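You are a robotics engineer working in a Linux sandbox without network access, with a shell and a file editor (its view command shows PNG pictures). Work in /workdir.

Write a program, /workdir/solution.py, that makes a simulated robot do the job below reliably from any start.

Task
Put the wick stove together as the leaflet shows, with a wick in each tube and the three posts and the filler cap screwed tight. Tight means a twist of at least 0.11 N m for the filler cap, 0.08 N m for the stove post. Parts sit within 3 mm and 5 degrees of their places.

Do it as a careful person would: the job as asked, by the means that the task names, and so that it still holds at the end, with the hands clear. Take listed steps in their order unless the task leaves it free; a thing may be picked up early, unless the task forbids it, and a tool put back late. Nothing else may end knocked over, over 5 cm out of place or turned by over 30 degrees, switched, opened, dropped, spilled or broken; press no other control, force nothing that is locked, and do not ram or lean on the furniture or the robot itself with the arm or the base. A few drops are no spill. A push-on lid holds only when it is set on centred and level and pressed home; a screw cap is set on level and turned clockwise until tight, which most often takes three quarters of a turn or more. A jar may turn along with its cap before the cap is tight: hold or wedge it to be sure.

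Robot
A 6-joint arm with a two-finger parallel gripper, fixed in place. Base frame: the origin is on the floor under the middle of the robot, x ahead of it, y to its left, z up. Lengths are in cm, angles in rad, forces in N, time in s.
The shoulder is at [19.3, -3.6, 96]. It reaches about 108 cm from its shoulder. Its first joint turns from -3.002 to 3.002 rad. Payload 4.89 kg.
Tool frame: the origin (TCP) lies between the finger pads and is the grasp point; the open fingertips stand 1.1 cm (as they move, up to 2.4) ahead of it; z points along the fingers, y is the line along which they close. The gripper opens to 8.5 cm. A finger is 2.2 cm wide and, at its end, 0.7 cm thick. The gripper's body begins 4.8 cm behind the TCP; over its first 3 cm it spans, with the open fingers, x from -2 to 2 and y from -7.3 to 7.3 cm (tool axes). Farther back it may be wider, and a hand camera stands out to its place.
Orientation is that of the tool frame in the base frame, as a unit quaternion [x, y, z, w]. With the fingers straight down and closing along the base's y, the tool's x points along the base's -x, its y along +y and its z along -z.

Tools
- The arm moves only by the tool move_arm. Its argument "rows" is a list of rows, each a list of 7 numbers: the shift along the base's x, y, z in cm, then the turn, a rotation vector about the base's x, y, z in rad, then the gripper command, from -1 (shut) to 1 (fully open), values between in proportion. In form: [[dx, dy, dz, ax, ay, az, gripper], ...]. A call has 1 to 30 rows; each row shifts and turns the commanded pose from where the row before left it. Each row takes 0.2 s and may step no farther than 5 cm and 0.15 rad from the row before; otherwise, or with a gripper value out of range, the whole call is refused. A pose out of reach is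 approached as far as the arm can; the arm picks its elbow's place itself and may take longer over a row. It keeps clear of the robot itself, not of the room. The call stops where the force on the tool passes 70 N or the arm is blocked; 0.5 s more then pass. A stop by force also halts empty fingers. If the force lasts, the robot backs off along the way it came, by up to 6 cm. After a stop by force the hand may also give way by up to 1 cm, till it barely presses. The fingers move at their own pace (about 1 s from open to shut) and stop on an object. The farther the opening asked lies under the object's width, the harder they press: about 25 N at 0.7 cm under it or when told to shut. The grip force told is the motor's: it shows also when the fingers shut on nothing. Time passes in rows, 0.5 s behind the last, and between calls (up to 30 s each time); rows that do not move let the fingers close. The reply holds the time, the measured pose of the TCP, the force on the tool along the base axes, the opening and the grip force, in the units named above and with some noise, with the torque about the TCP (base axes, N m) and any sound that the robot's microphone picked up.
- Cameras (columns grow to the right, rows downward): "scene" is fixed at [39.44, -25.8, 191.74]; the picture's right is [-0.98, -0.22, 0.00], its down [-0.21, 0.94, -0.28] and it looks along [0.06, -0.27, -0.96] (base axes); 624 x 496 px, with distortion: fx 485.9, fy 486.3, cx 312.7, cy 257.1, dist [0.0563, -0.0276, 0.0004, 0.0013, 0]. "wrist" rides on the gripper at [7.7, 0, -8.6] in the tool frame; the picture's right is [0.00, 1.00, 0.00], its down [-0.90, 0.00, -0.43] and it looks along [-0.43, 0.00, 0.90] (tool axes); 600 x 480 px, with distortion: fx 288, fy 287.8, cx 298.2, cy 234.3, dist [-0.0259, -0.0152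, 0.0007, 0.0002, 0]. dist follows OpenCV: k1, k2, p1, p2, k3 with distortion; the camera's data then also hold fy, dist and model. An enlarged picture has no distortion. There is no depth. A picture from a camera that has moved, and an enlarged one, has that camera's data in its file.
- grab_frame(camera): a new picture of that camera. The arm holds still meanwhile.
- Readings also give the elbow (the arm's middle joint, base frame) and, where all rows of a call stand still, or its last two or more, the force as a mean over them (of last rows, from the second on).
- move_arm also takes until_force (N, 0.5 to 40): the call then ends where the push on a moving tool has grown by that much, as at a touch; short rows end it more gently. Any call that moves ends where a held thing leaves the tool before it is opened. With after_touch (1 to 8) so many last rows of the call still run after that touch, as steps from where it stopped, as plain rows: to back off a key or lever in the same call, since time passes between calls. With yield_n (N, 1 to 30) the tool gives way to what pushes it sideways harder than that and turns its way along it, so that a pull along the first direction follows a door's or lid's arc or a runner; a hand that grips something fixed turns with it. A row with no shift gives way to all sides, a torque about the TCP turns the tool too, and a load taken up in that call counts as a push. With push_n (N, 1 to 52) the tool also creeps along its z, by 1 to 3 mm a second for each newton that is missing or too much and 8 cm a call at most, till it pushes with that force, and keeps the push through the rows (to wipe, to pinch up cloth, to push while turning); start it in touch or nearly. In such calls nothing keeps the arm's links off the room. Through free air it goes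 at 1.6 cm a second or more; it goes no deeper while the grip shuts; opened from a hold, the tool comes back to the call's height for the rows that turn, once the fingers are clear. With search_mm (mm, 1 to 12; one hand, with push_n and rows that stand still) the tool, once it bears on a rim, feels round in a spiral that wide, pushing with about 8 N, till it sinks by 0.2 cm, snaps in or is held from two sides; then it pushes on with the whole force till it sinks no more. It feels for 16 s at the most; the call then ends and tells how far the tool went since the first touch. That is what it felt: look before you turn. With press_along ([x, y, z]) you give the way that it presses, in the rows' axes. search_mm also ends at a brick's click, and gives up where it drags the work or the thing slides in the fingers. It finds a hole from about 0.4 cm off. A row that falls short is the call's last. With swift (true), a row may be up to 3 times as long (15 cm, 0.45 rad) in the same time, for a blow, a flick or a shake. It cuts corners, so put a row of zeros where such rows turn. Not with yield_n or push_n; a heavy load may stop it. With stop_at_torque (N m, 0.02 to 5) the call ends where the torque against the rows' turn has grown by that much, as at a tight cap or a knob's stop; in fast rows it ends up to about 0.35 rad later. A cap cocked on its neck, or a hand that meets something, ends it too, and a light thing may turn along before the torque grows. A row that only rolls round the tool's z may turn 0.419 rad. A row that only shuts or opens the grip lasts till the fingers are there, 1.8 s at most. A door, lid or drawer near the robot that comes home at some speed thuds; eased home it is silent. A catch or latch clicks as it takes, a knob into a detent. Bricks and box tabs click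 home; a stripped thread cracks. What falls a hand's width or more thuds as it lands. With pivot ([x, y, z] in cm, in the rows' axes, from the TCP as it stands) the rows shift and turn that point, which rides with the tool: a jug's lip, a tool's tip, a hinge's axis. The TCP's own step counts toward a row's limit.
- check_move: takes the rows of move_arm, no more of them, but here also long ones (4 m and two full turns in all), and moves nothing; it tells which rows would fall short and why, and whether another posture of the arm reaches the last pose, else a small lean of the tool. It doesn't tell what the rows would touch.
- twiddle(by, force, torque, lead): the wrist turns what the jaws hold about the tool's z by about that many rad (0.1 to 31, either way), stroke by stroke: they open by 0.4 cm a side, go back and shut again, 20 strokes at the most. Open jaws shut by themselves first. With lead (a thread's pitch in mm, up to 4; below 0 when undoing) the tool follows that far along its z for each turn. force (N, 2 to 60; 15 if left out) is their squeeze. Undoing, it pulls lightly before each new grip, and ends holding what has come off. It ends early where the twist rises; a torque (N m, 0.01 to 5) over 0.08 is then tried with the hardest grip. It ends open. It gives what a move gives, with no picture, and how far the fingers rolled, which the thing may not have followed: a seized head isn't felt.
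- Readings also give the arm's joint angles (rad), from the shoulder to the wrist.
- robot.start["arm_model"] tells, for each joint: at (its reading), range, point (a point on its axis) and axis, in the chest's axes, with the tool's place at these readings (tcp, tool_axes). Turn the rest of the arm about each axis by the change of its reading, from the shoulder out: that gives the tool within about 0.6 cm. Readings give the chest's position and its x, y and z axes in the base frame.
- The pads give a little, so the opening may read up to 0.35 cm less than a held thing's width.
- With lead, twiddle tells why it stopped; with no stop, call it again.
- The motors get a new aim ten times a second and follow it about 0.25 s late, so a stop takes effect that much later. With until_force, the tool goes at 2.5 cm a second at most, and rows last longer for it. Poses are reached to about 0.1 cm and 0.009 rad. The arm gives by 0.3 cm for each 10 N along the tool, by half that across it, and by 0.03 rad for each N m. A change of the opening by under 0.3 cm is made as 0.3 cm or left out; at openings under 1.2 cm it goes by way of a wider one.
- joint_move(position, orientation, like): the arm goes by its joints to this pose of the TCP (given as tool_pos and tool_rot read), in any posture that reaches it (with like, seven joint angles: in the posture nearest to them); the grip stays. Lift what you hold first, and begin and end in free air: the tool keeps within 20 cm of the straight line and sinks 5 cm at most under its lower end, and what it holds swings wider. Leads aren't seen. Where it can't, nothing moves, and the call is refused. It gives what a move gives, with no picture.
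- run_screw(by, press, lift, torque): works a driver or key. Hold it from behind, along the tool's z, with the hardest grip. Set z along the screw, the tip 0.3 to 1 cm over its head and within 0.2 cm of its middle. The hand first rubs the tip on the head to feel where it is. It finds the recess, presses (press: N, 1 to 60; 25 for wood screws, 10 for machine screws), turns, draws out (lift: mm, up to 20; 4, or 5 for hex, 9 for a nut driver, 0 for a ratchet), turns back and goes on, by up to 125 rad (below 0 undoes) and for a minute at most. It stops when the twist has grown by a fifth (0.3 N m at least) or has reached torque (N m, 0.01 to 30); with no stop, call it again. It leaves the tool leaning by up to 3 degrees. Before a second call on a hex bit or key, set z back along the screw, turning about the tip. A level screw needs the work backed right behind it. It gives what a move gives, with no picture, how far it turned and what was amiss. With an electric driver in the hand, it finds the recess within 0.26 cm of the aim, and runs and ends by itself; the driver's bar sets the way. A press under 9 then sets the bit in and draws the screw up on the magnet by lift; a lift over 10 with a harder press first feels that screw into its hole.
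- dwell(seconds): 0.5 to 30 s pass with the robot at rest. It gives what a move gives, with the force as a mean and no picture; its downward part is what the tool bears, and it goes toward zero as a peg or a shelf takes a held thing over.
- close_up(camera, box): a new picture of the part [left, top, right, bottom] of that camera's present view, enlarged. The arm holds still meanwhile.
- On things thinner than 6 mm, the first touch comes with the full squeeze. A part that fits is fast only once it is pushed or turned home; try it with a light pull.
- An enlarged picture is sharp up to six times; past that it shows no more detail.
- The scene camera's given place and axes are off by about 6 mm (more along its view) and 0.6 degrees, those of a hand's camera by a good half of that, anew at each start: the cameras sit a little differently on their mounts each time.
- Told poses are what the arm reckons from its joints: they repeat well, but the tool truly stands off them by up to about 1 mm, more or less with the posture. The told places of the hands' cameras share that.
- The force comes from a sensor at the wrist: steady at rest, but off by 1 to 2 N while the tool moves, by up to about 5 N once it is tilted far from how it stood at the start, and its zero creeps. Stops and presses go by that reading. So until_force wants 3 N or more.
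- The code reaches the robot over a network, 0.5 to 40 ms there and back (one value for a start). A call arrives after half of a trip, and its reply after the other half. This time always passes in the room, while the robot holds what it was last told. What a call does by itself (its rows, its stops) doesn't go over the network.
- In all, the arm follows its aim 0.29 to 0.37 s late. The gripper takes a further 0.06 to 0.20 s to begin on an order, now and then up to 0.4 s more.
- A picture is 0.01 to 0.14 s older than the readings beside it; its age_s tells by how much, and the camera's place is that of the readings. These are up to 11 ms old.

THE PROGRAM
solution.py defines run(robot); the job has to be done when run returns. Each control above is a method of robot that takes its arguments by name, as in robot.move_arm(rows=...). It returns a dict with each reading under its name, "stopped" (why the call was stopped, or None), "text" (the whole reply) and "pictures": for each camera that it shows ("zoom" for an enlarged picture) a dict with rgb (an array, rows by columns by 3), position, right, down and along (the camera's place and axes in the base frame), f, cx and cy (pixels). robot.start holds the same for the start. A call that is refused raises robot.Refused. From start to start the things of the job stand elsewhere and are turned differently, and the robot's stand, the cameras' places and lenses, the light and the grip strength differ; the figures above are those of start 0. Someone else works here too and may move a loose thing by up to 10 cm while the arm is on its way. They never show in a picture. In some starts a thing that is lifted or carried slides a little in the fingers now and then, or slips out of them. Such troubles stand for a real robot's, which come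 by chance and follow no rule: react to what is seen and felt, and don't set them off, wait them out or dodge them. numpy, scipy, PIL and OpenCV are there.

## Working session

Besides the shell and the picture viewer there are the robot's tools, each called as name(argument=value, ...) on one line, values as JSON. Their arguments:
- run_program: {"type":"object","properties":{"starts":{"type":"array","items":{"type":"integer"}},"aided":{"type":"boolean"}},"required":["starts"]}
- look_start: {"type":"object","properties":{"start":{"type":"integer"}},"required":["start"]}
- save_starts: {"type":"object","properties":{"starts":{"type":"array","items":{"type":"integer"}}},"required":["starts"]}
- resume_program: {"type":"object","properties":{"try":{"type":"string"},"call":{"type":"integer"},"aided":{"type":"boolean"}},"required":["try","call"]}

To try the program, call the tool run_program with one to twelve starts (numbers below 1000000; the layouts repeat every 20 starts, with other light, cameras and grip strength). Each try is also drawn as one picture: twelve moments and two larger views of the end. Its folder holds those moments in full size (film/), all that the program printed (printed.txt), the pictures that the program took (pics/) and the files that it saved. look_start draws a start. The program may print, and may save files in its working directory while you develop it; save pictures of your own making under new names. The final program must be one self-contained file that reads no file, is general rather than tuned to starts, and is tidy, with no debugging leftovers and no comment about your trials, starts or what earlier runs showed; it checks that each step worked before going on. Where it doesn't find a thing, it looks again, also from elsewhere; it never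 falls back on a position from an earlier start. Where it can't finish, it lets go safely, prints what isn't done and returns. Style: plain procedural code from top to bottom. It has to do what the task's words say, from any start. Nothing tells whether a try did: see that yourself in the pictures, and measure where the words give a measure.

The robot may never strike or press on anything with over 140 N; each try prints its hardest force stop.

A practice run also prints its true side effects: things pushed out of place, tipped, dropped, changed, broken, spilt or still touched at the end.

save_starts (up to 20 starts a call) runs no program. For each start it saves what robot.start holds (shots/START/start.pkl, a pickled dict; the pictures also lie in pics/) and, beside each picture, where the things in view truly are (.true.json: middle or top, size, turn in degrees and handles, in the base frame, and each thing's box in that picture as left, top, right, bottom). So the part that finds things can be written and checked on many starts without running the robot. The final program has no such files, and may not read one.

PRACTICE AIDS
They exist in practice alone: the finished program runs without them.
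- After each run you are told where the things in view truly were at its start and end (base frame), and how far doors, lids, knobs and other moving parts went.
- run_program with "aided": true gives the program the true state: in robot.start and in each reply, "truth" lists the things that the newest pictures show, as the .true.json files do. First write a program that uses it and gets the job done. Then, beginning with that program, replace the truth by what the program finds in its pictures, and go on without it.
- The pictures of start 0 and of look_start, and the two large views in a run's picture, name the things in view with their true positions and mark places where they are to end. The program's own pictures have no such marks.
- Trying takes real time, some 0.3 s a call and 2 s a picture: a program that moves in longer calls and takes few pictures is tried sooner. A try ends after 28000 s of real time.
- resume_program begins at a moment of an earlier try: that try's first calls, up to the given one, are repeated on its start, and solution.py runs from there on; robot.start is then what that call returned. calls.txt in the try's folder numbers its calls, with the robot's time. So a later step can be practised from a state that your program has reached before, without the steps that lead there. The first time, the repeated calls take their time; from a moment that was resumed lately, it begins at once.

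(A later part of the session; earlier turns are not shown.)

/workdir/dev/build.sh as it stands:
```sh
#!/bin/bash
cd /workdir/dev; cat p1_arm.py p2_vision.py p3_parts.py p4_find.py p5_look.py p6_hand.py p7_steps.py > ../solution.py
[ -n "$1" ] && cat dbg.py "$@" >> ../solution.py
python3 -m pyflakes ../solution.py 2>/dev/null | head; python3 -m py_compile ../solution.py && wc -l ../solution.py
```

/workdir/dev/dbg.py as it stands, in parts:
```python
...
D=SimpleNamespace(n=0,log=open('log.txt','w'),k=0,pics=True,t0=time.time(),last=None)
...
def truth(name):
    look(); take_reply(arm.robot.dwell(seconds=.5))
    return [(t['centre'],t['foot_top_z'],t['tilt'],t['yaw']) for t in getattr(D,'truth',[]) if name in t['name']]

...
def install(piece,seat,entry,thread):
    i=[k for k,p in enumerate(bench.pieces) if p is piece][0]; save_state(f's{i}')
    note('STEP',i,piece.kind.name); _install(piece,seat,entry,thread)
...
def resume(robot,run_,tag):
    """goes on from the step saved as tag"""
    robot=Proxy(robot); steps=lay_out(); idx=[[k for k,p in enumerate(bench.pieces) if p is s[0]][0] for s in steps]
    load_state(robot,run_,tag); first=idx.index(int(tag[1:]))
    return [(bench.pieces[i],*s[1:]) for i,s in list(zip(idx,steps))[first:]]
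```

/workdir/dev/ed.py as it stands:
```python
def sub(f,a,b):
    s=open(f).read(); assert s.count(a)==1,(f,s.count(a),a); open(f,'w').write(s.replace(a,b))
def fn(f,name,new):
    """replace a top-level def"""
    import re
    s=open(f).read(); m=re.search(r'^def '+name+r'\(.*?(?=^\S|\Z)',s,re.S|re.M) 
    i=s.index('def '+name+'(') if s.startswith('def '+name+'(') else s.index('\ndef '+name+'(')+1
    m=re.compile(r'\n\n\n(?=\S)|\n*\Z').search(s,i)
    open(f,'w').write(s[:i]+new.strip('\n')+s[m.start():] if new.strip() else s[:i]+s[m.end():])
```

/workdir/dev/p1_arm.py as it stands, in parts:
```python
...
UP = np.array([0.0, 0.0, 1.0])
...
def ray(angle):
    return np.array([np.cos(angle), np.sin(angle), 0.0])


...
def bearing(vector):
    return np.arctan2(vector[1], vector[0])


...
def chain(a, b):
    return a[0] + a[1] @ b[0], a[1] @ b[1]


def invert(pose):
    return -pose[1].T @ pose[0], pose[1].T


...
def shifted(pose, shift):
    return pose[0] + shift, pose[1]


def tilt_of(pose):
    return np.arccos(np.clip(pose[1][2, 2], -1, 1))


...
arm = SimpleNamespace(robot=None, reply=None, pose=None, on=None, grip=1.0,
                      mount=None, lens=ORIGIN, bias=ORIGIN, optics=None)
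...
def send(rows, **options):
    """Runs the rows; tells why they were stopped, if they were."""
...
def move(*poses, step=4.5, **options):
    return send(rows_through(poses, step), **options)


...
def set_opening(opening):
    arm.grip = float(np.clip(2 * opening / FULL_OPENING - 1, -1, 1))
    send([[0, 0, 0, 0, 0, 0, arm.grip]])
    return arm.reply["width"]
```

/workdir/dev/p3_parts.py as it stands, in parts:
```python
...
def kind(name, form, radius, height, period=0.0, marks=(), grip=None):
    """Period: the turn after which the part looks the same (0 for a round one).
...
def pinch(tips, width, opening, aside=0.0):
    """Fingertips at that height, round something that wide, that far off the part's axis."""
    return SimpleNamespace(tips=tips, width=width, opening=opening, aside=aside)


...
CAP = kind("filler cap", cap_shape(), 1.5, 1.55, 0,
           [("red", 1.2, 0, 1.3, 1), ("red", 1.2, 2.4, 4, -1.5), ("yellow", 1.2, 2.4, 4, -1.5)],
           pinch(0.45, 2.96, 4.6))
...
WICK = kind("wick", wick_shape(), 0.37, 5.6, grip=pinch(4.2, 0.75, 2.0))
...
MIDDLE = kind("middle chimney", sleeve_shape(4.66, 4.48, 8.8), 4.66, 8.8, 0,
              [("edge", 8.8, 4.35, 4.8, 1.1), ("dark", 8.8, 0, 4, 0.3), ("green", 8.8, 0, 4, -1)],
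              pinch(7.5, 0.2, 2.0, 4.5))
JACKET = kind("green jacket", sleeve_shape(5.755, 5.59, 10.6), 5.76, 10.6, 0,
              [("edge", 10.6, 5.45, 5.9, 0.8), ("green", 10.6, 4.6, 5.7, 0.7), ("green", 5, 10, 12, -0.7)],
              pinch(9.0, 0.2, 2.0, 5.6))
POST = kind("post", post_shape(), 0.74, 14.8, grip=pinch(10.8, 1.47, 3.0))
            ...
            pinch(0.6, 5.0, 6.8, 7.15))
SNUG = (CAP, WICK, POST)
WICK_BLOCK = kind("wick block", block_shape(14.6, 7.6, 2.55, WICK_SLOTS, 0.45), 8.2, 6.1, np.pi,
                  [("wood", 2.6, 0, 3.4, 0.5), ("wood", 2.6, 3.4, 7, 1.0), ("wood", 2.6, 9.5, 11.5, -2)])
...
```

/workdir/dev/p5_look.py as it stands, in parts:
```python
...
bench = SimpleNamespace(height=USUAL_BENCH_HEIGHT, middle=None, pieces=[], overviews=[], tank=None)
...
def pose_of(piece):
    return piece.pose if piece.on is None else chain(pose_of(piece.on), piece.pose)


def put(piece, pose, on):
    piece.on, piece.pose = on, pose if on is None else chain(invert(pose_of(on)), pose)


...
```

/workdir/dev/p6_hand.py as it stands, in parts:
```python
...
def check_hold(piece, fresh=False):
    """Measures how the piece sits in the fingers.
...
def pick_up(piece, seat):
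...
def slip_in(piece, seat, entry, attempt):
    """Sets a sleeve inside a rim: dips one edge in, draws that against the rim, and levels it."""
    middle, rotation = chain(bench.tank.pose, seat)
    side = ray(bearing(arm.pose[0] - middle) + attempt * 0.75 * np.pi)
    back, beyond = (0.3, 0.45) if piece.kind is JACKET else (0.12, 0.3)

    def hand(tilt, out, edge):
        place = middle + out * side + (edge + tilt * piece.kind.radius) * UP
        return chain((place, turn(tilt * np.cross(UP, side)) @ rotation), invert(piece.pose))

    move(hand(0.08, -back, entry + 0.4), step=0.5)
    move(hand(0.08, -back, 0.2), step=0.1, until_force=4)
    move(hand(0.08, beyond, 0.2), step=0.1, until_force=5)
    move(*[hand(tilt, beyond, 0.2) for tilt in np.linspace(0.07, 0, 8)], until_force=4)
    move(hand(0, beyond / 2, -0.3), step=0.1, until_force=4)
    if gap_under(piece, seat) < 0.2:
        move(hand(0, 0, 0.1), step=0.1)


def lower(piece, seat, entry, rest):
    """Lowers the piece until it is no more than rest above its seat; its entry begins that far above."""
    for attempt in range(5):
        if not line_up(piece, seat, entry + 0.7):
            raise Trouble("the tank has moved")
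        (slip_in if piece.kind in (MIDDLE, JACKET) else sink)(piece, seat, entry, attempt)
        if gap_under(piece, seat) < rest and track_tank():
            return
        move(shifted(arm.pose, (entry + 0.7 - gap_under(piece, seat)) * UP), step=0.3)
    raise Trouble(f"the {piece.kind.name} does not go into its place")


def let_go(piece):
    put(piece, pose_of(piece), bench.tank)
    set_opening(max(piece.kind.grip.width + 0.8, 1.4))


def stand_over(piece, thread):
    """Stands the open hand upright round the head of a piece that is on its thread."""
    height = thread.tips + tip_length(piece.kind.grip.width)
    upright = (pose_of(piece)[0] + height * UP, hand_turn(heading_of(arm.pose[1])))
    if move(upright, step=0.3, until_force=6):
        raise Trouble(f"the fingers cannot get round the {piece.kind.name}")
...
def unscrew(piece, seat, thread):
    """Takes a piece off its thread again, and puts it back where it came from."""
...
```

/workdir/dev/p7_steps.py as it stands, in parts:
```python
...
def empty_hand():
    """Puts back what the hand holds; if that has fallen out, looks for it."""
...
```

```bash
cd /workdir; head -40 runs/034_start9/log.txt | cut -c1-250; grep -o "finger_force[^,]*" runs/034_start9/printed.txt | head -2
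```

```text
[422] PLAN_GRASP green jacket [ 33.741 -93.191  84.493] lean 0.40 roll -0.07
[426]   fit#1 fit_standing green jacket q=0.84 n=340 [ 39.569 -93.416  72.845] d [-0.114  0.062  0.   ] [0. 0. 0.] tilt 0.000
[428]   move_arm {'until_force': 6} 9 z 84.62 F [1.2, -0.9, -2.1] T [0.0, 0.09, -0.04] w 2.0 
[431]   move_arm {'until_force': 8} 9 z 88.51 F [0.9, -0.9, -4.1] T [-0.02, 0.13, -0.03] w 0.28 
[432]   fit#2 check_hold green jacket q=0.87 n=230 [ 39.517 -93.427  76.83 ] d [ 0.008  0.014 -0.014] [-0.002 -0.001 -0.011] tilt 0.003
[435]   move_arm {} 2 z 88.50 F [0.7, -0.3, -2.0] T [-0.09, 0.04, -0.01] w 0.0 stopped in row 2: the held thing left the tool; the commanded pose is now the measured one
[435] TROUBLE the green jacket has slipped out of the fingers
[438]   fit#3 fit_standing green jacket q=0.84 n=344 [ 48.858 -80.196  72.845] d [-0.089  0.007  0.   ] [0. 0. 0.] tilt 0.000
[438] IDENTIFY green jacket [ 48.858 -80.196  72.845]
[438] PLAN_GRASP green jacket [ 52.438 -75.825  85.093] lean 0.40 roll 0.35
[441]   fit#4 fit_standing green jacket q=0.86 n=340 [ 48.889 -80.123  72.845] d [0.031 0.072 0.   ] [0. 0. 0.] tilt 0.000
[443]   move_arm {'until_force': 6} 9 z 85.15 F [0.5, -0.2, -1.9] T [-0.06, -0.03, 0.02] w 2.0 
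[446]   move_arm {'until_force': 8} 9 z 89.18 F [0.2, -0.1, -3.8] T [-0.04, -0.13, 0.0] w 0.2 
[447]   fit#5 check_hold green jacket q=0.14 n=244 [ 49.141 -80.311  76.842] d [-0.27   0.033  0.124] [-0.005 -0.023 -0.004] tilt 0.024
[447]   fit#6 check_hold green jacket q=0.12 n=280 [ 48.96  -80.075  75.232] d [-0.044 -0.037  0.017] [ 0.003 -0.008  0.003] tilt 0.008
[447]   fit#7 check_hold green jacket q=0.25 n=275 [ 49.621 -80.772  75.106] d [-0.007  0.067  0.026] [-0.004 -0.001  0.005] tilt 0.082
[447]   fit#8 check_hold green jacket q=0.13 n=264 [ 49.193 -80.149  75.297] d [-0.031  0.03   0.03 ] [-0.    -0.006  0.007] tilt 0.009
[447] TROUBLE the green jacket has slipped in the fingers
[452]   move_arm {'until_force': 4} 22 z 85.23 F [0.3, -0.1, -1.2] T [-0.12, -0.14, 0.05] w 0.15 stopped in row 22: the force on the tool changed by as much as was asked; the commanded pose now lies on the row's line, as far along as the tool got
[454] PLAN_GRASP green jacket [ 54.173 -78.125  85.393] lean 0.40 roll -0.18
[458]   fit#9 fit_standing green jacket q=0.88 n=342 [ 48.877 -80.096  72.845] d [-0.013  0.027  0.   ] [0. 0. 0.] tilt 0.000
[460]   move_arm {'until_force': 6} 9 z 85.52 F [0.8, -0.3, -2.1] T [-0.1, 0.03, 0.0] w 2.0 
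[462]   move_arm {'until_force': 8} 9 z 89.46 F [0.6, -0.5, -4.0] T [-0.06, -0.08, -0.03] w 0.15 
[463]   fit#10 check_hold green jacket q=0.09 n=247 [ 48.839 -80.12   76.735] d [-0.083 -0.018  0.039] [ 0.003 -0.014  0.007] tilt 0.012
[463]   fit#11 check_hold green jacket q=0.13 n=258 [ 49.027 -80.131  76.038] d [-0.084  0.062  0.057] [-0.004 -0.008  0.004] tilt 0.009
[463]   fit#12 check_hold green jacket q=0.17 n=312 [ 48.808 -80.602  74.892] d [-0.016 -0.058 -0.026] [ 0.002  0.002 -0.005] tilt 0.095
[463]   fit#13 check_hold green jacket q=0.12 n=267 [ 48.655 -78.792  77.029] d [-0.094  0.007  0.032] [-0.    -0.006  0.001] tilt 0.006
[463] TROUBLE the green jacket has slipped in the fingers
[468]   move_arm {'until_force': 4} 22 z 85.60 F [1.1, -0.5, -1.3] T [-0.12, 0.02, 0.0] w 0.13 stopped in row 22: the force on the tool changed by as much as was asked; the commanded pose now lies on the row's line, as far along as the tool got
[470] PLAN_GRASP green jacket [ 54.16  -78.098  85.593] lean 0.40 roll -0.18
[474]   fit#14 fit_standing green jacket q=0.88 n=343 [ 48.678 -79.236  72.845] d [-0.048 -0.039  0.   ] [0. 0. 0.] tilt 0.000
[476]   move_arm {'until_force': 6} 9 z 85.60 F [0.8, -0.7, -2.5] T [-0.06, 0.04, 0.0] w 2.0 
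[480] PLAN_GRASP green jacket [ 53.957 -77.223  85.593] lean 0.40 roll -0.18
[484]   fit#15 fit_standing green jacket q=0.87 n=341 [ 48.673 -79.223  72.845] d [-0.005  0.013  0.   ] [0. 0. 0.] tilt 0.000
[486]   move_arm {'until_force': 6} 9 z 85.69 F [0.5, -0.5, -2.3] T [-0.08, -0.03, 0.01] w 2.0 
[489] PLAN_GRASP green jacket [ 53.952 -77.21   85.593] lean 0.40 roll -0.18
[493]   fit#16 fit_standing green jacket q=0.87 n=341 [ 48.631 -79.184  72.845] d [-0.043  0.039  0.   ] [0. 0. 0.] tilt 0.000
[495]   move_arm {'until_force': 6} 9 z 85.68 F [0.5, -0.7, -2.3] T [-0.05, -0.03, 0.02] w 2.0 
[498] PLAN_GRASP green jacket [ 53.91  -77.173  85.593] lean 0.40 roll -0.18
[502]   fit#17 fit_standing green jacket q=0.87 n=342 [ 48.592 -79.186  72.845] d [-0.039 -0.002  0.   ] [0. 0. 0.] tilt 0.000
```

```bash
cd /workdir; cat > dev/e13.py <<'E'
def run(robot):
    steps=resume(robot,'032_start9','s3'); p,seat=steps[0][:2]; b=np.array([42,-88,bench.height]); _g=grasps_on
    for tips,lean,step in ((8.2,.4,4.5),(8.2,.6,4.5),(9.0,.4,1.5),(9.0,.4,4.5),(9.0,0,4.5),(9.4,0,1.5),(9.4,0,4.5),(9.7,0,1.5),(9.3,.4,1.5)):
        JACKET.grip.tips=tips; globals()['grasps_on']=lambda q,pose:[(h,l) for h,l in _g(q,pose) if l>lean-.01]
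        try:
            pick_up(p,seat); h0=p.pose; s=arm.pose; d=np.array([*(b-pose_of(p)[0])[:2],0]); out=[]
            for _ in range(3):
                for q in (d,d+8*UP,d,d+9*ray(.7),d): move(shifted(s,q),step=step)
                check_hold(p); out.append(np.round([*(arm.pose[1]@(p.pose[0]-h0[0])),tilt_of(pose_of(p))],2))
            print(tips,'lean %.1f'%np.arccos(min(1,-s[1][2,2])),step,'w',arm.reply['width'],arm.reply['finger_force'],*out)
            p.home=(None,(b,np.eye(3))); hand=chain(p.home[1],invert(p.pose)); move(shifted(hand,-.3*UP),step=.3,until_force=4); p.on,p.pose=p.home; set_opening(2); move(shifted(arm.pose,7*UP))
        except Trouble as t:
            print(tips,lean,step,t,arm.reply['width'],*out); empty_hand()
E
dev/build.sh e13.py
```

```text
1455 ../solution.py
```

resume_program(try="032_start9", call=422)

```text
start 9: the program ran to its end; ended at 902 s after 254 calls; force stops 0; side effects: none; picture: runs/035_start9/film.png
truly, at the start (base frame, cm): stove tank middle [58.8, -58.6, 77.6], turned -132.0 degrees; burner plate middle [80.2, -46.9, 74.4], turned -128.0 degrees; narrow chimney middle [78.4, -24.4, 76.5], turned 145.0 degrees; middle chimney middle [44.3, -73.9, 77.4], turned -150.0 degrees; green jacket middle [39.4, -93.4, 78.3], turned -103.0 degrees; flame spreader middle [26.5, -83.9, 74.5], turned -132.0 degrees; pan ring middle [94.2, -33.4, 74.2], turned -41.0 degrees; filler cap middle [33.8, -61.8, 73.8], turned 39.0 degrees; stove post middle [39.3, -64.9, 80.9], turned -135.0 degrees; stove post middle [35.8, -68.4, 80.9], turned -135.0 degrees; stove post middle [32.2, -72.0, 80.9], turned -135.0 degrees
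truly, at the end (base frame, cm): stove tank middle [58.8, -58.5, 77.6], turned -132.0 degrees; burner plate middle [59.0, -58.6, 82.4], turned -132.0 degrees; narrow chimney middle [59.0, -58.7, 84.9], turned 162.0 degrees; middle chimney middle [59.0, -58.6, 85.8], turned -132.0 degrees; green jacket middle [41.9, -88.1, 78.3], turned -117.0 degrees; flame spreader middle [58.9, -58.6, 89.1], turned -24.0 degrees; pan ring middle [94.2, -33.4, 74.2], turned -41.0 degrees; filler cap middle [52.9, -53.1, 80.1], turned 12.0 degrees; stove post middle [39.3, -64.9, 80.9], turned -135.0 degrees; stove post middle [35.8, -68.4, 80.9], turned -135.0 degrees; stove post middle [32.2, -72.0, 80.9], turned -135.0 degrees; post block middle [35.8, -68.4, 74.4], turned -135.0 degrees; door panel middle [25.0, -103.7, 80.7], turned -45.0 degrees; plain long panel middle [21.3, -107.4, 80.7], turned -45.0 degrees; grooved post middle [10.1, -92.4, 83.2], turned -135.0 degrees; short panel middle [18.0, -110.7, 80.7], turned -45.0 degrees
8.2 lean 0.4 4.5 w 0.28 22.1 [-0.01 -0.   -0.    0.01] [-0.01 -0.   -0.01  0.01] [-0.01 -0.01 -0.01  0.01]
8.2 lean 0.6 4.5 w 0.32 22.6 [0.01 0.   0.   0.  ] [ 0.01  0.   -0.    0.  ] [ 0.01  0.   -0.    0.  ]
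9.0 lean 0.4 1.5 w 0.32 22.5 [ 0.02  0.03 -0.02  0.01] [ 0.03  0.04 -0.02  0.01] [ 0.03  0.04 -0.02  0.01]
9.0 lean 0.4 4.5 w 0.28 22.2 [ 0.02  0.03 -0.02  0.01] [ 0.02  0.04 -0.02  0.01] [ 0.03  0.04 -0.02  0.  ]
[572] the green jacket has slipped in the fingers
9.0 0 4.5 the green jacket has slipped in the fingers 0.24 [ 0.02  0.04 -0.01  0.01] [ 0.02  0.04 -0.01  0.01]
[590] the green jacket has slipped out of the fingers
9.4 0 1.5 the green jacket has slipped out of the fingers 0.0 [ 0.02  0.04 -0.01  0.01] [ 0.02  0.04 -0.01  0.01]
9.4 lean 0.3 4.5 w 0.15 20.5 [-0.03 -0.02  0.02  0.03] [-0.03 -0.02  0.02  0.02] [-0.03 -0.02  0.02  0.03]
[636] the green jacket has slipped in the fingers
9.7 0 1.5 the green jacket has slipped in the fingers 0.13 [-0.03 -0.02  0.02  0.03] [-0.03 -0.02  0.02  0.02] [-0.03 -0.02  0.02  0.03]
9.3 lean 0.4 1.5 w 0.28 22.2 [-0.03 -0.03  0.02  0.02] [-0.04 -0.04  0.03  0.01] [-0.05 -0.05  0.03  0.02]
```

```bash
cd /workdir; awk -F'[][]' '$2>=540 && $2<=640' runs/035_start9/log.txt | grep -v fit_standing | cut -c1-200
```

```text
[542]   fit#24 check_hold green jacket q=0.87 n=239 [ 41.876 -88.091  76.788] d [-0.002  0.005  0.002] [-0. -0.  0.] tilt 0.001
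[543]   move_arm {'until_force': 4} 15 z 84.57 F [0.6, -0.3, -1.1] T [0.0, -0.08, 0.04] w 0.28 stopped in row 15: the force on the tool changed by as much as was asked; the commanded pose now lies on 
[545] PLAN_GRASP green jacket [ 44.841 -83.117  84.493] lean 0.40 roll 0.62
[551]   move_arm {'until_force': 6} 9 z 84.62 F [0.3, -0.2, -1.5] T [-0.06, -0.01, 0.03] w 2.0 
[553]   move_arm {'until_force': 8} 9 z 88.55 F [0.2, -0.2, -3.6] T [0.02, -0.15, 0.02] w 0.28 
[554]   fit#26 check_hold green jacket q=0.67 n=238 [ 42.063 -87.799  76.769] d [ 0.135  0.002 -0.022] [-0.004  0.011  0.011] tilt 0.015
[554]   fit#27 check_hold green jacket q=0.89 n=238 [ 42.072 -87.834  76.743] d [ 0.03  0.08 -0.08] [0.01  0.001 0.035] tilt 0.007
[560]   fit#28 check_hold green jacket q=0.87 n=239 [ 41.991 -87.897  76.727] d [0.011 0.038 0.002] [-0.002 -0.     0.003] tilt 0.010
[566]   fit#29 check_hold green jacket q=0.88 n=238 [ 42.03  -87.9    76.679] d [-0.003  0.004  0.004] [-0.001 -0.    -0.   ] tilt 0.012
[572]   fit#30 check_hold green jacket q=0.14 n=237 [ 42.143 -88.064  76.696] d [-0.116 -0.027  0.043] [ 0.    -0.01  -0.003] tilt 0.014
[572]   fit#31 check_hold green jacket q=0.18 n=255 [ 42.197 -87.892  75.59 ] d [-0.105  0.042  0.025] [-0.001 -0.013  0.007] tilt 0.019
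[572]   fit#32 check_hold green jacket q=0.29 n=268 [ 42.817 -88.53   75.49 ] d [-0.047  0.016 -0.012] [-0.    -0.007  0.004] tilt 0.085
[572]   fit#33 check_hold green jacket q=0.22 n=254 [ 42.49  -88.083  75.654] d [-0.2    0.069  0.059] [-0.001 -0.025  0.012] tilt 0.029
[572] TROUBLE the green jacket has slipped in the fingers
[577]   move_arm {'until_force': 4} 22 z 84.69 F [-0.1, 0.2, -1.2] T [-0.11, -0.17, 0.04] w 0.2 stopped in row 22: the force on the tool changed by as much as was asked; the commanded pose now lies on
[579] PLAN_GRASP green jacket [ 46.082 -83.927  84.893] lean 0.40 roll 0.35
[585]   move_arm {'until_force': 6} 9 z 85.05 F [0.4, 0.0, -2.3] T [-0.11, -0.06, 0.02] w 2.0 
[590]   move_arm {'until_force': 8} 9 z 88.24 F [0.3, -0.3, -2.2] T [-0.07, -0.08, 0.02] w 0.0 stopped in row 8: the held thing left the tool; the commanded pose is now the measured one
[590] TROUBLE the green jacket has slipped out of the fingers
[593] IDENTIFY green jacket [ 41.285 -88.693  72.845]
[593] PLAN_GRASP green jacket [ 45.438 -84.895  84.872] lean 0.30 roll 0.35
[598]   move_arm {'until_force': 6} 9 z 84.94 F [0.4, 0.1, -1.5] T [-0.1, -0.02, 0.02] w 1.96 
[603]   move_arm {'until_force': 8} 9 z 88.94 F [0.5, -0.2, -3.0] T [0.02, -0.07, 0.01] w 0.15 
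[604]   fit#37 check_hold green jacket q=0.91 n=253 [ 41.147 -88.886  76.859] d [-0.058 -0.264 -0.12 ] [ 0.022 -0.003 -0.006] tilt 0.024
[610]   fit#38 check_hold green jacket q=0.91 n=254 [ 41.962 -88.042  76.891] d [-0.009 -0.035 -0.018] [ 0.003 -0.    -0.001] tilt 0.029
[616]   fit#39 check_hold green jacket q=0.91 n=254 [ 42.004 -87.979  76.836] d [ 0.002 -0.006 -0.005] [0.001 0.    0.   ] tilt 0.024
[622]   fit#40 check_hold green jacket q=0.90 n=254 [ 41.961 -87.953  76.887] d [ 0.     0.004 -0.   ] [-0.  0. -0.] tilt 0.031
[623]   move_arm {'until_force': 4} 14 z 85.05 F [0.5, 0.4, -2.5] T [-0.07, -0.06, 0.01] w 0.15 stopped in row 14: the force on the tool changed by as much as was asked; the commanded pose now lies on
[625] PLAN_GRASP green jacket [ 44.841 -83.117  85.193] lean 0.40 roll 0.62
[631]   move_arm {'until_force': 6} 9 z 85.25 F [0.0, 0.1, -1.4] T [-0.08, -0.09, 0.04] w 2.0 
[635]   move_arm {'until_force': 8} 9 z 89.23 F [-0.1, 0.0, -3.6] T [-0.02, -0.18, -0.01] w 0.13 
[636]   fit#42 check_hold green jacket q=0.17 n=246 [ 42.166 -87.98   76.687] d [-0.055  0.096  0.105] [-0.003 -0.021  0.019] tilt 0.025
[636]   fit#43 check_hold green jacket q=0.19 n=255 [ 42.121 -87.917  75.784] d [ 0.024  0.018 -0.013] [0.001 0.    0.006] tilt 0.002
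[636]   fit#44 check_hold green jacket q=0.27 n=267 [ 42.216 -88.3    75.609] d [-0.079 -0.027  0.019] [ 0.005 -0.012  0.007] tilt 0.054
[636]   fit#45 check_hold green jacket q=0.19 n=260 [ 41.941 -87.762  75.823] d [ 0.023  0.01  -0.013] [0.001 0.001 0.006] tilt 0.001
[636] TROUBLE the green jacket has slipped in the fingers
```

```bash
cd /workdir/dev
cat > /tmp/ed3.py <<'E'
import sys; sys.path.insert(0,'/workdir/dev')
from ed import *
sub('p3_parts.py','pinch(7.5, 0.2, 2.0, 4.5)','pinch(6.8, 0.25, 2.0, 4.5)')
sub('p3_parts.py','pinch(9.0, 0.2, 2.0, 5.6)','pinch(8.25, 0.25, 2.0, 5.6)')
sub('p6_hand.py','attempt * 0.75 * np.pi)','(0, 0.8, -0.8, 0.4, -0.4)[attempt])')
fn('p6_hand.py','let_go','''
def let_go(piece):
    """Opens the fingers just enough; one that is inside a sleeve has little room."""
    put(piece, pose_of(piece), bench.tank)
    if piece.kind in SLEEVES:
        set_opening(0.75)
        move(shifted(arm.pose, 0.12 * ray(bearing(arm.pose[0] - pose_of(piece)[0]))))
    else:
        set_opening(piece.kind.grip.width + 0.8)
''')
sub('p6_hand.py','piece.kind in (MIDDLE, JACKET)','piece.kind in SLEEVES')
sub('p3_parts.py','SNUG = (CAP, WICK, POST)\n','SNUG, SLEEVES = (CAP, WICK, POST), (MIDDLE, JACKET)\n')
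E
python3 /tmp/ed3.py; cat > e14.py <<'E'
def run(robot):
    steps=resume(robot,'032_start18','s6')
    for g in (0,.75,0,.75):
        arm.grip=2*g/8.5-1; w=[]
        for _ in range(1 if g==0 else 3): send([[0,0,.01,0,0,0,arm.grip]]*(8 if g==0 else 1)); w.append(arm.reply['width'])
        print(g,w)
    for s in steps:
        install(*s)
        if s[0].kind is POST and not getattr(D,'un',0):
            D.un=1; unscrew(s[0],s[1],s[3]); print('unscrewed',truth('post')); install(*s)
E
./build.sh e14.py; grep -n "STATE s6" ../runs/032_start18/log.txt
```

```text
1457 ../solution.py
288:[361] STATE s6 call 361 t 497 real 537
```

resume_program(try="032_start18", call=361)

```text
start 18: the program crashed; ended at 780 s after 122 calls; force stops 0; side effects: none; picture: runs/036_start18/film.png
truly, at the start (base frame, cm): stove tank middle [57.9, -58.6, 77.6], turned -132.0 degrees; burner plate middle [82.8, -52.3, 74.4], turned -137.0 degrees; stiff wick middle [67.9, -30.7, 76.3], turned -126.0 degrees; stiff wick middle [65.8, -33.6, 76.3], turned -126.0 degrees; stiff wick middle [63.7, -36.5, 76.3], turned -126.0 degrees; stiff wick middle [61.6, -39.5, 76.3], turned -126.0 degrees; stiff wick middle [71.0, -32.9, 76.3], turned -126.0 degrees; stiff wick middle [68.9, -35.8, 76.3], turned -126.0 degrees; stiff wick middle [66.8, -38.8, 76.3], turned -126.0 degrees; stiff wick middle [64.7, -41.7, 76.3], turned -126.0 degrees; narrow chimney middle [73.8, -24.8, 76.5], turned 67.0 degrees; middle chimney middle [46.4, -81.2, 77.4], turned -33.0 degrees; green jacket middle [33.4, -95.4, 78.3], turned -169.0 degrees; flame spreader middle [15.7, -84.5, 74.5], turned -157.0 degrees; pan ring middle [92.3, -30.8, 74.2], turned -135.0 degrees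; filler cap middle [33.3, -63.0, 73.8], turned 96.0 degrees
truly, at the end (base frame, cm): stove tank middle [57.8, -58.5, 77.6], turned -133.0 degrees; burner plate middle [57.9, -58.5, 82.4], turned -43.0 degrees; stiff wick middle [61.2, -59.8, 81.8], turned 64.0 degrees; narrow chimney middle [57.9, -58.5, 84.9], turned -53.0 degrees; middle chimney middle [57.8, -58.5, 85.8], turned -92.0 degrees; green jacket middle [58.0, -58.6, 86.7], turned 177.0 degrees; flame spreader middle [57.8, -58.5, 89.1], turned -35.0 degrees; pan ring middle [92.3, -30.8, 74.2], turned -135.0 degrees; filler cap middle [51.9, -53.1, 80.1], turned 122.0 degrees; stove post middle [36.6, -73.2, 80.9], turned -131.0 degrees; stove post middle [33.3, -76.9, 80.9], turned -131.0 degrees; stove post middle [50.0, -61.0, 86.9], turned 46.0 degrees; post block middle [33.3, -76.9, 74.4], turned -131.0 degrees; wick block middle [66.3, -36.2, 74.3], turned -126.0 degrees
0 [0.0]
0.75 [0.81, 0.81, 0.81]
0 [0.0]
0.75 [0.81, 0.81, 0.81]
[483] the post does not come off its thread
Traceback (most recent call last):
  File "solution.py", line 1457, in run
    D.un=1; unscrew(s[0],s[1],s[3]); print('unscrewed',truth('post')); install(*s)
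            ~~~~~~~^^^^^^^^^^^^^^^^
  File "solution.py", line 1237, in unscrew
    raise Trouble(f"the {piece.kind.name} does not come off its thread")
<run_path>.Trouble: the post does not come off its thread
```

```bash
cd /workdir; cut -c1-235 runs/036_start18/log.txt | sed 's/stopped in row \([0-9]*\): the force on the tool changed.*/STOP\1/' | grep -v "fit_standing\|STATE"
```

```text
[369] STEP 6 middle chimney
[369] PLAN_GRASP middle chimney [ 49.488 -78.169  82.165] lean 0.00 roll 0.36
[375]   move_arm {'until_force': 6} 9 z 82.32 F [0.2, 0.3, 0.1] T [-0.04, 0.04, 0.01] w 2.0 
[377]   move_arm {'until_force': 8} 9 z 86.25 F [0.2, -0.1, -2.0] T [0.04, 0.0, -0.02] w 0.24 
[378]   fit#2 check_hold middle chimney q=0.94 n=252 [ 46.503 -81.158  76.895] d [-0.056 -0.005 -0.006] [ 0.001 -0.001 -0.005] tilt 0.001
[383]   fit#3 check_hold middle chimney q=0.94 n=253 [ 57.926 -58.453  92.584] d [ 0.007  0.008 -0.004] [-0.     0.     0.001] tilt 0.002
[384]   fit#4 track_tank tank q=0.87 n=395 [ 57.979 -58.44   72.961] d [ 0.004  0.015 -0.027] [ 0.  0. -0.] tilt 0.000
[386]   fit#5 check_hold middle chimney q=0.95 n=219 [ 57.947 -58.429  82.666] d [-0.002  0.005  0.003] [-0.001 -0.    -0.   ] tilt 0.005
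[387]   fit#6 track_tank tank q=0.85 n=156 [ 57.953 -58.458  72.959] d [-0.026 -0.017 -0.003] [ 0.     0.    -0.001] tilt 0.000
[389]   move_arm {'until_force': 4} 7 z 90.93 F [-0.1, -0.1, -1.4] T [-0.03, -0.06, 0.02] w 0.24 
[390]   move_arm {'until_force': 5} 4 z 90.90 F [-1.0, -0.4, -1.4] T [0.04, 0.02, 0.01] w 0.24 
[391]   move_arm {'until_force': 4} 8 z 90.86 F [0.3, 0.4, -1.5] T [-0.04, 0.05, 0.01] w 0.24 
[392]   move_arm {'until_force': 4} 5 z 90.69 F [0.6, 0.1, 0.0] T [-0.05, 0.04, 0.02] w 0.24 STOP5
[393] SLIP_IN middle chimney attempt 0 gap 0.10 off [ 0.093 -0.013]
[394]   fit#7 track_tank tank q=0.85 n=151 [ 57.983 -58.458  72.959] d [ 0.03  -0.001 -0.   ] [ 0.  0. -0.] tilt 0.000
[399]   fit#8 track_tank tank q=0.78 n=273 [ 57.949 -58.406  72.961] d [-0.034  0.052  0.002] [0.    0.    0.001] tilt 0.000
[400]   fit#9 sits_right middle chimney q=0.94 n=288 [ 57.945 -58.379  81.368] d [-0.004  0.027  0.007] [ 0.004 -0.    -0.   ] tilt 0.004
[400]   fit#10 sits_right middle chimney q=0.94 n=288 [ 57.947 -58.379  81.369] d [-0.079  0.038 -0.093] [0.004 0.009 0.   ] tilt 0.004
[400] SITS_RIGHT middle chimney True [ 0.02  -0.019  0.008]
[400] STEP 3 green jacket
[400] PLAN_GRASP green jacket [ 38.342 -93.035  83.853] lean 0.40 roll 0.08
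[406]   move_arm {'until_force': 6} 9 z 84.08 F [0.9, 0.4, -0.4] T [-0.06, 0.13, -0.06] w 2.0 
[411]   move_arm {'until_force': 8} 9 z 88.00 F [1.3, 0.7, -2.5] T [-0.08, 0.11, -0.13] w 0.24 
[412]   fit#12 check_hold green jacket q=0.66 n=225 [ 33.504 -95.019  76.913] d [ 0.225 -0.01  -0.077] [0.005 0.012 0.014] tilt 0.012
[412]   fit#13 check_hold green jacket q=0.66 n=226 [ 33.484 -95.03   76.895] d [ 0.139 -0.032 -0.151] [0.015 0.013 0.024] tilt 0.014
[412]   fit#14 check_hold green jacket q=0.89 n=227 [ 33.504 -95.045  76.899] d [ 0.007  0.083 -0.054] [0.007 0.001 0.019] tilt 0.000
[417]   fit#15 check_hold green jacket q=0.90 n=227 [ 57.997 -58.367  92.571] d [-0.006  0.006 -0.001] [-0. -0. -0.] tilt 0.002
[418]   fit#16 track_tank tank q=0.87 n=107 [ 58.023 -58.425  72.952] d [ 0.074 -0.019 -0.009] [ 0.     0.    -0.001] tilt 0.000
[420]   fit#17 check_hold green jacket q=0.92 n=226 [ 58.032 -58.385  82.555] d [ 0.001  0.008 -0.006] [-0.  0.  0.] tilt 0.003
[421]   fit#18 track_tank tank q=0.91 n=146 [ 58.008 -58.441  72.944] d [-0.016 -0.016 -0.008] [ 0.  0. -0.] tilt 0.000
[423]   move_arm {'until_force': 4} 7 z 92.65 F [1.1, 0.4, -1.9] T [-0.06, 0.09, -0.06] w 0.24 
[424]   move_arm {'until_force': 5} 8 z 92.63 F [-0.5, 0.1, -2.2] T [-0.12, 0.2, -0.04] w 0.24 
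[425]   move_arm {'until_force': 4} 8 z 92.66 F [-0.7, 0.7, -1.6] T [-0.1, 0.27, -0.07] w 0.24 
[426]   move_arm {'until_force': 4} 6 z 92.41 F [0.6, 0.4, -0.3] T [-0.2, 0.15, -0.06] w 0.24 STOP6
[427] SLIP_IN green jacket attempt 0 gap 0.07 off [0.147 0.023]
[428]   fit#19 track_tank tank q=0.88 n=145 [ 58.    -58.44   72.944] d [-0.008  0.001  0.   ] [ 0.  0. -0.] tilt 0.000
[433]   fit#20 track_tank tank q=0.76 n=194 [ 58.002 -58.432  72.951] d [0.002 0.009 0.006] [ 0.  0. -0.] tilt 0.000
[434]   fit#21 sits_right green jacket q=0.81 n=273 [ 58.151 -58.418  81.344] d [ 0.149  0.013 -0.006] [0.005 0.001 0.   ] tilt 0.005
[434]   fit#22 sits_right green jacket q=0.85 n=276 [ 58.167 -58.46   81.338] d [ 0.018 -0.019 -0.065] [ 0.002 -0.    -0.   ] tilt 0.002
[434] SITS_RIGHT green jacket True [-0.141 -0.092 -0.013]
[434] STEP 18 post
[434] PLAN_GRASP post [ 29.791 -80.575  86.682] lean 0.00 roll -0.10
[440]   move_arm {'until_force': 6} 9 z 86.85 F [0.2, -0.1, 0.0] T [0.0, 0.04, 0.02] w 3.0 
[445]   move_arm {'until_force': 8} 9 z 90.76 F [0.3, 0.0, -1.7] T [-0.03, 0.03, 0.0] w 1.49 
[446]   fit#24 check_hold post q=0.80 n=117 [ 30.112 -80.653  77.435] d [0.028 0.022 0.004] [-0.     0.003 -0.   ] tilt 0.004
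[451]   fit#25 check_hold post q=0.84 n=117 [ 50.084 -60.779  93.938] d [-0.006  0.006  0.007] [-0. -0. -0.] tilt 0.005
[452]   fit#26 track_tank tank q=0.85 n=223 [ 57.977 -58.493  72.95 ] d [-0.025 -0.061 -0.001] [0.    0.    0.001] tilt 0.000
[454]   fit#27 check_hold post q=0.85 n=117 [ 50.209 -60.878  81.151] d [ 0.006 -0.001 -0.   ] [0.    0.001 0.   ] tilt 0.003
[455]   fit#28 track_tank tank q=0.91 n=131 [ 57.993 -58.452  72.951] d [0.017 0.041 0.001] [0.    0.    0.001] tilt 0.000
[457]   move_arm {'until_force': 4} 19 z 92.89 F [0.3, 0.3, -0.3] T [-0.07, 0.06, 0.03] w 1.49 STOP14
[458]   move_arm {'until_force': 4} 6 z 92.89 F [0.6, 0.1, 0.2] T [0.0, 0.07, 0.03] w 1.49 STOP4
[458] SINK post attempt 0 gap 0.29 off [-0.087 -0.102]
[459]   fit#29 track_tank tank q=0.83 n=126 [ 57.977 -58.477  72.95 ] d [-0.017 -0.025 -0.001] [0.    0.    0.004] tilt 0.000
[461]   move_arm {'until_force': 6} 5 z 94.30 F [0.1, 0.2, -1.0] T [-0.03, 0.0, 0.0] w 2.27 
[462]   twiddle {'by': 20.0, 'force': 20, 'torque': 0.125, 'lead': 1.0} 0 z 94.09 F [0.2, 0.0, -0.1] T [0.0, 0.03, -0.01] w 2.27 mean force: [0.29, -0.02, -0.4] fingers rolled: 18.85 strokes: 8 stopped: the twist at the wrist rose to t
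[462] SCREW_TIGHT post True
[465]   fit#30 track_tank tank q=0.73 n=569 [ 57.958 -58.509  72.958] d [-0.019 -0.031  0.008] [ 0.     0.    -0.004] tilt 0.000
[466]   fit#31 sits_right post q=0.81 n=137 [ 50.122 -60.96   79.222] d [ 0.     0.    -0.036] [0. 0. 0.] tilt 0.000
[466]   fit#32 sits_right post q=0.89 n=137 [ 50.138 -60.954  79.222] d [0.016 0.006 0.   ] [ 0.001 -0.     0.   ] tilt 0.001
[466]   fit#33 sits_right post q=0.81 n=137 [ 50.122 -60.96   79.224] d [ 0.     0.    -0.345] [0. 0. 0.] tilt 0.000
[466]   fit#34 sits_right post q=0.89 n=137 [ 50.138 -60.953  79.224] d [0.016 0.006 0.   ] [ 0.001 -0.     0.   ] tilt 0.001
[466] SITS_RIGHT post True [0. 0. 0.]
[466] PLAN_GRASP post [ 50.122 -60.96   92.486] lean 0.00 roll 1.49
[472]   move_arm {'until_force': 6} 9 z 92.61 F [0.5, 0.4, -0.1] T [-0.08, 0.05, 0.04] w 2.97 
[476]   move_arm {'until_force': 6} 5 z 93.97 F [0.3, 0.6, -0.9] T [-0.12, 0.03, -0.01] w 2.97 
[478]   twiddle {'by': -26.0, 'force': 20, 'torque': 0.3, 'lead': -1.0} 0 z 94.30 F [0.1, 0.3, -0.5] T [-0.03, 0.02, -0.01] w 2.27 mean force: [0.11, 0.17, -0.46] fingers rolled: -13.788 strokes: 5
[480]   move_arm {'until_force': 8} 9 z 94.31 F [-1.7, 1.4, -0.5] T [-0.05, 0.14, 0.01] w 1.49 STOP3
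[481]   move_arm {'until_force': 4} 1 z 94.31 F [-1.7, 0.6, -0.5] T [-0.06, 0.11, 0.0] w 1.49 
[483] TROUBLE the post does not come off its thread
```

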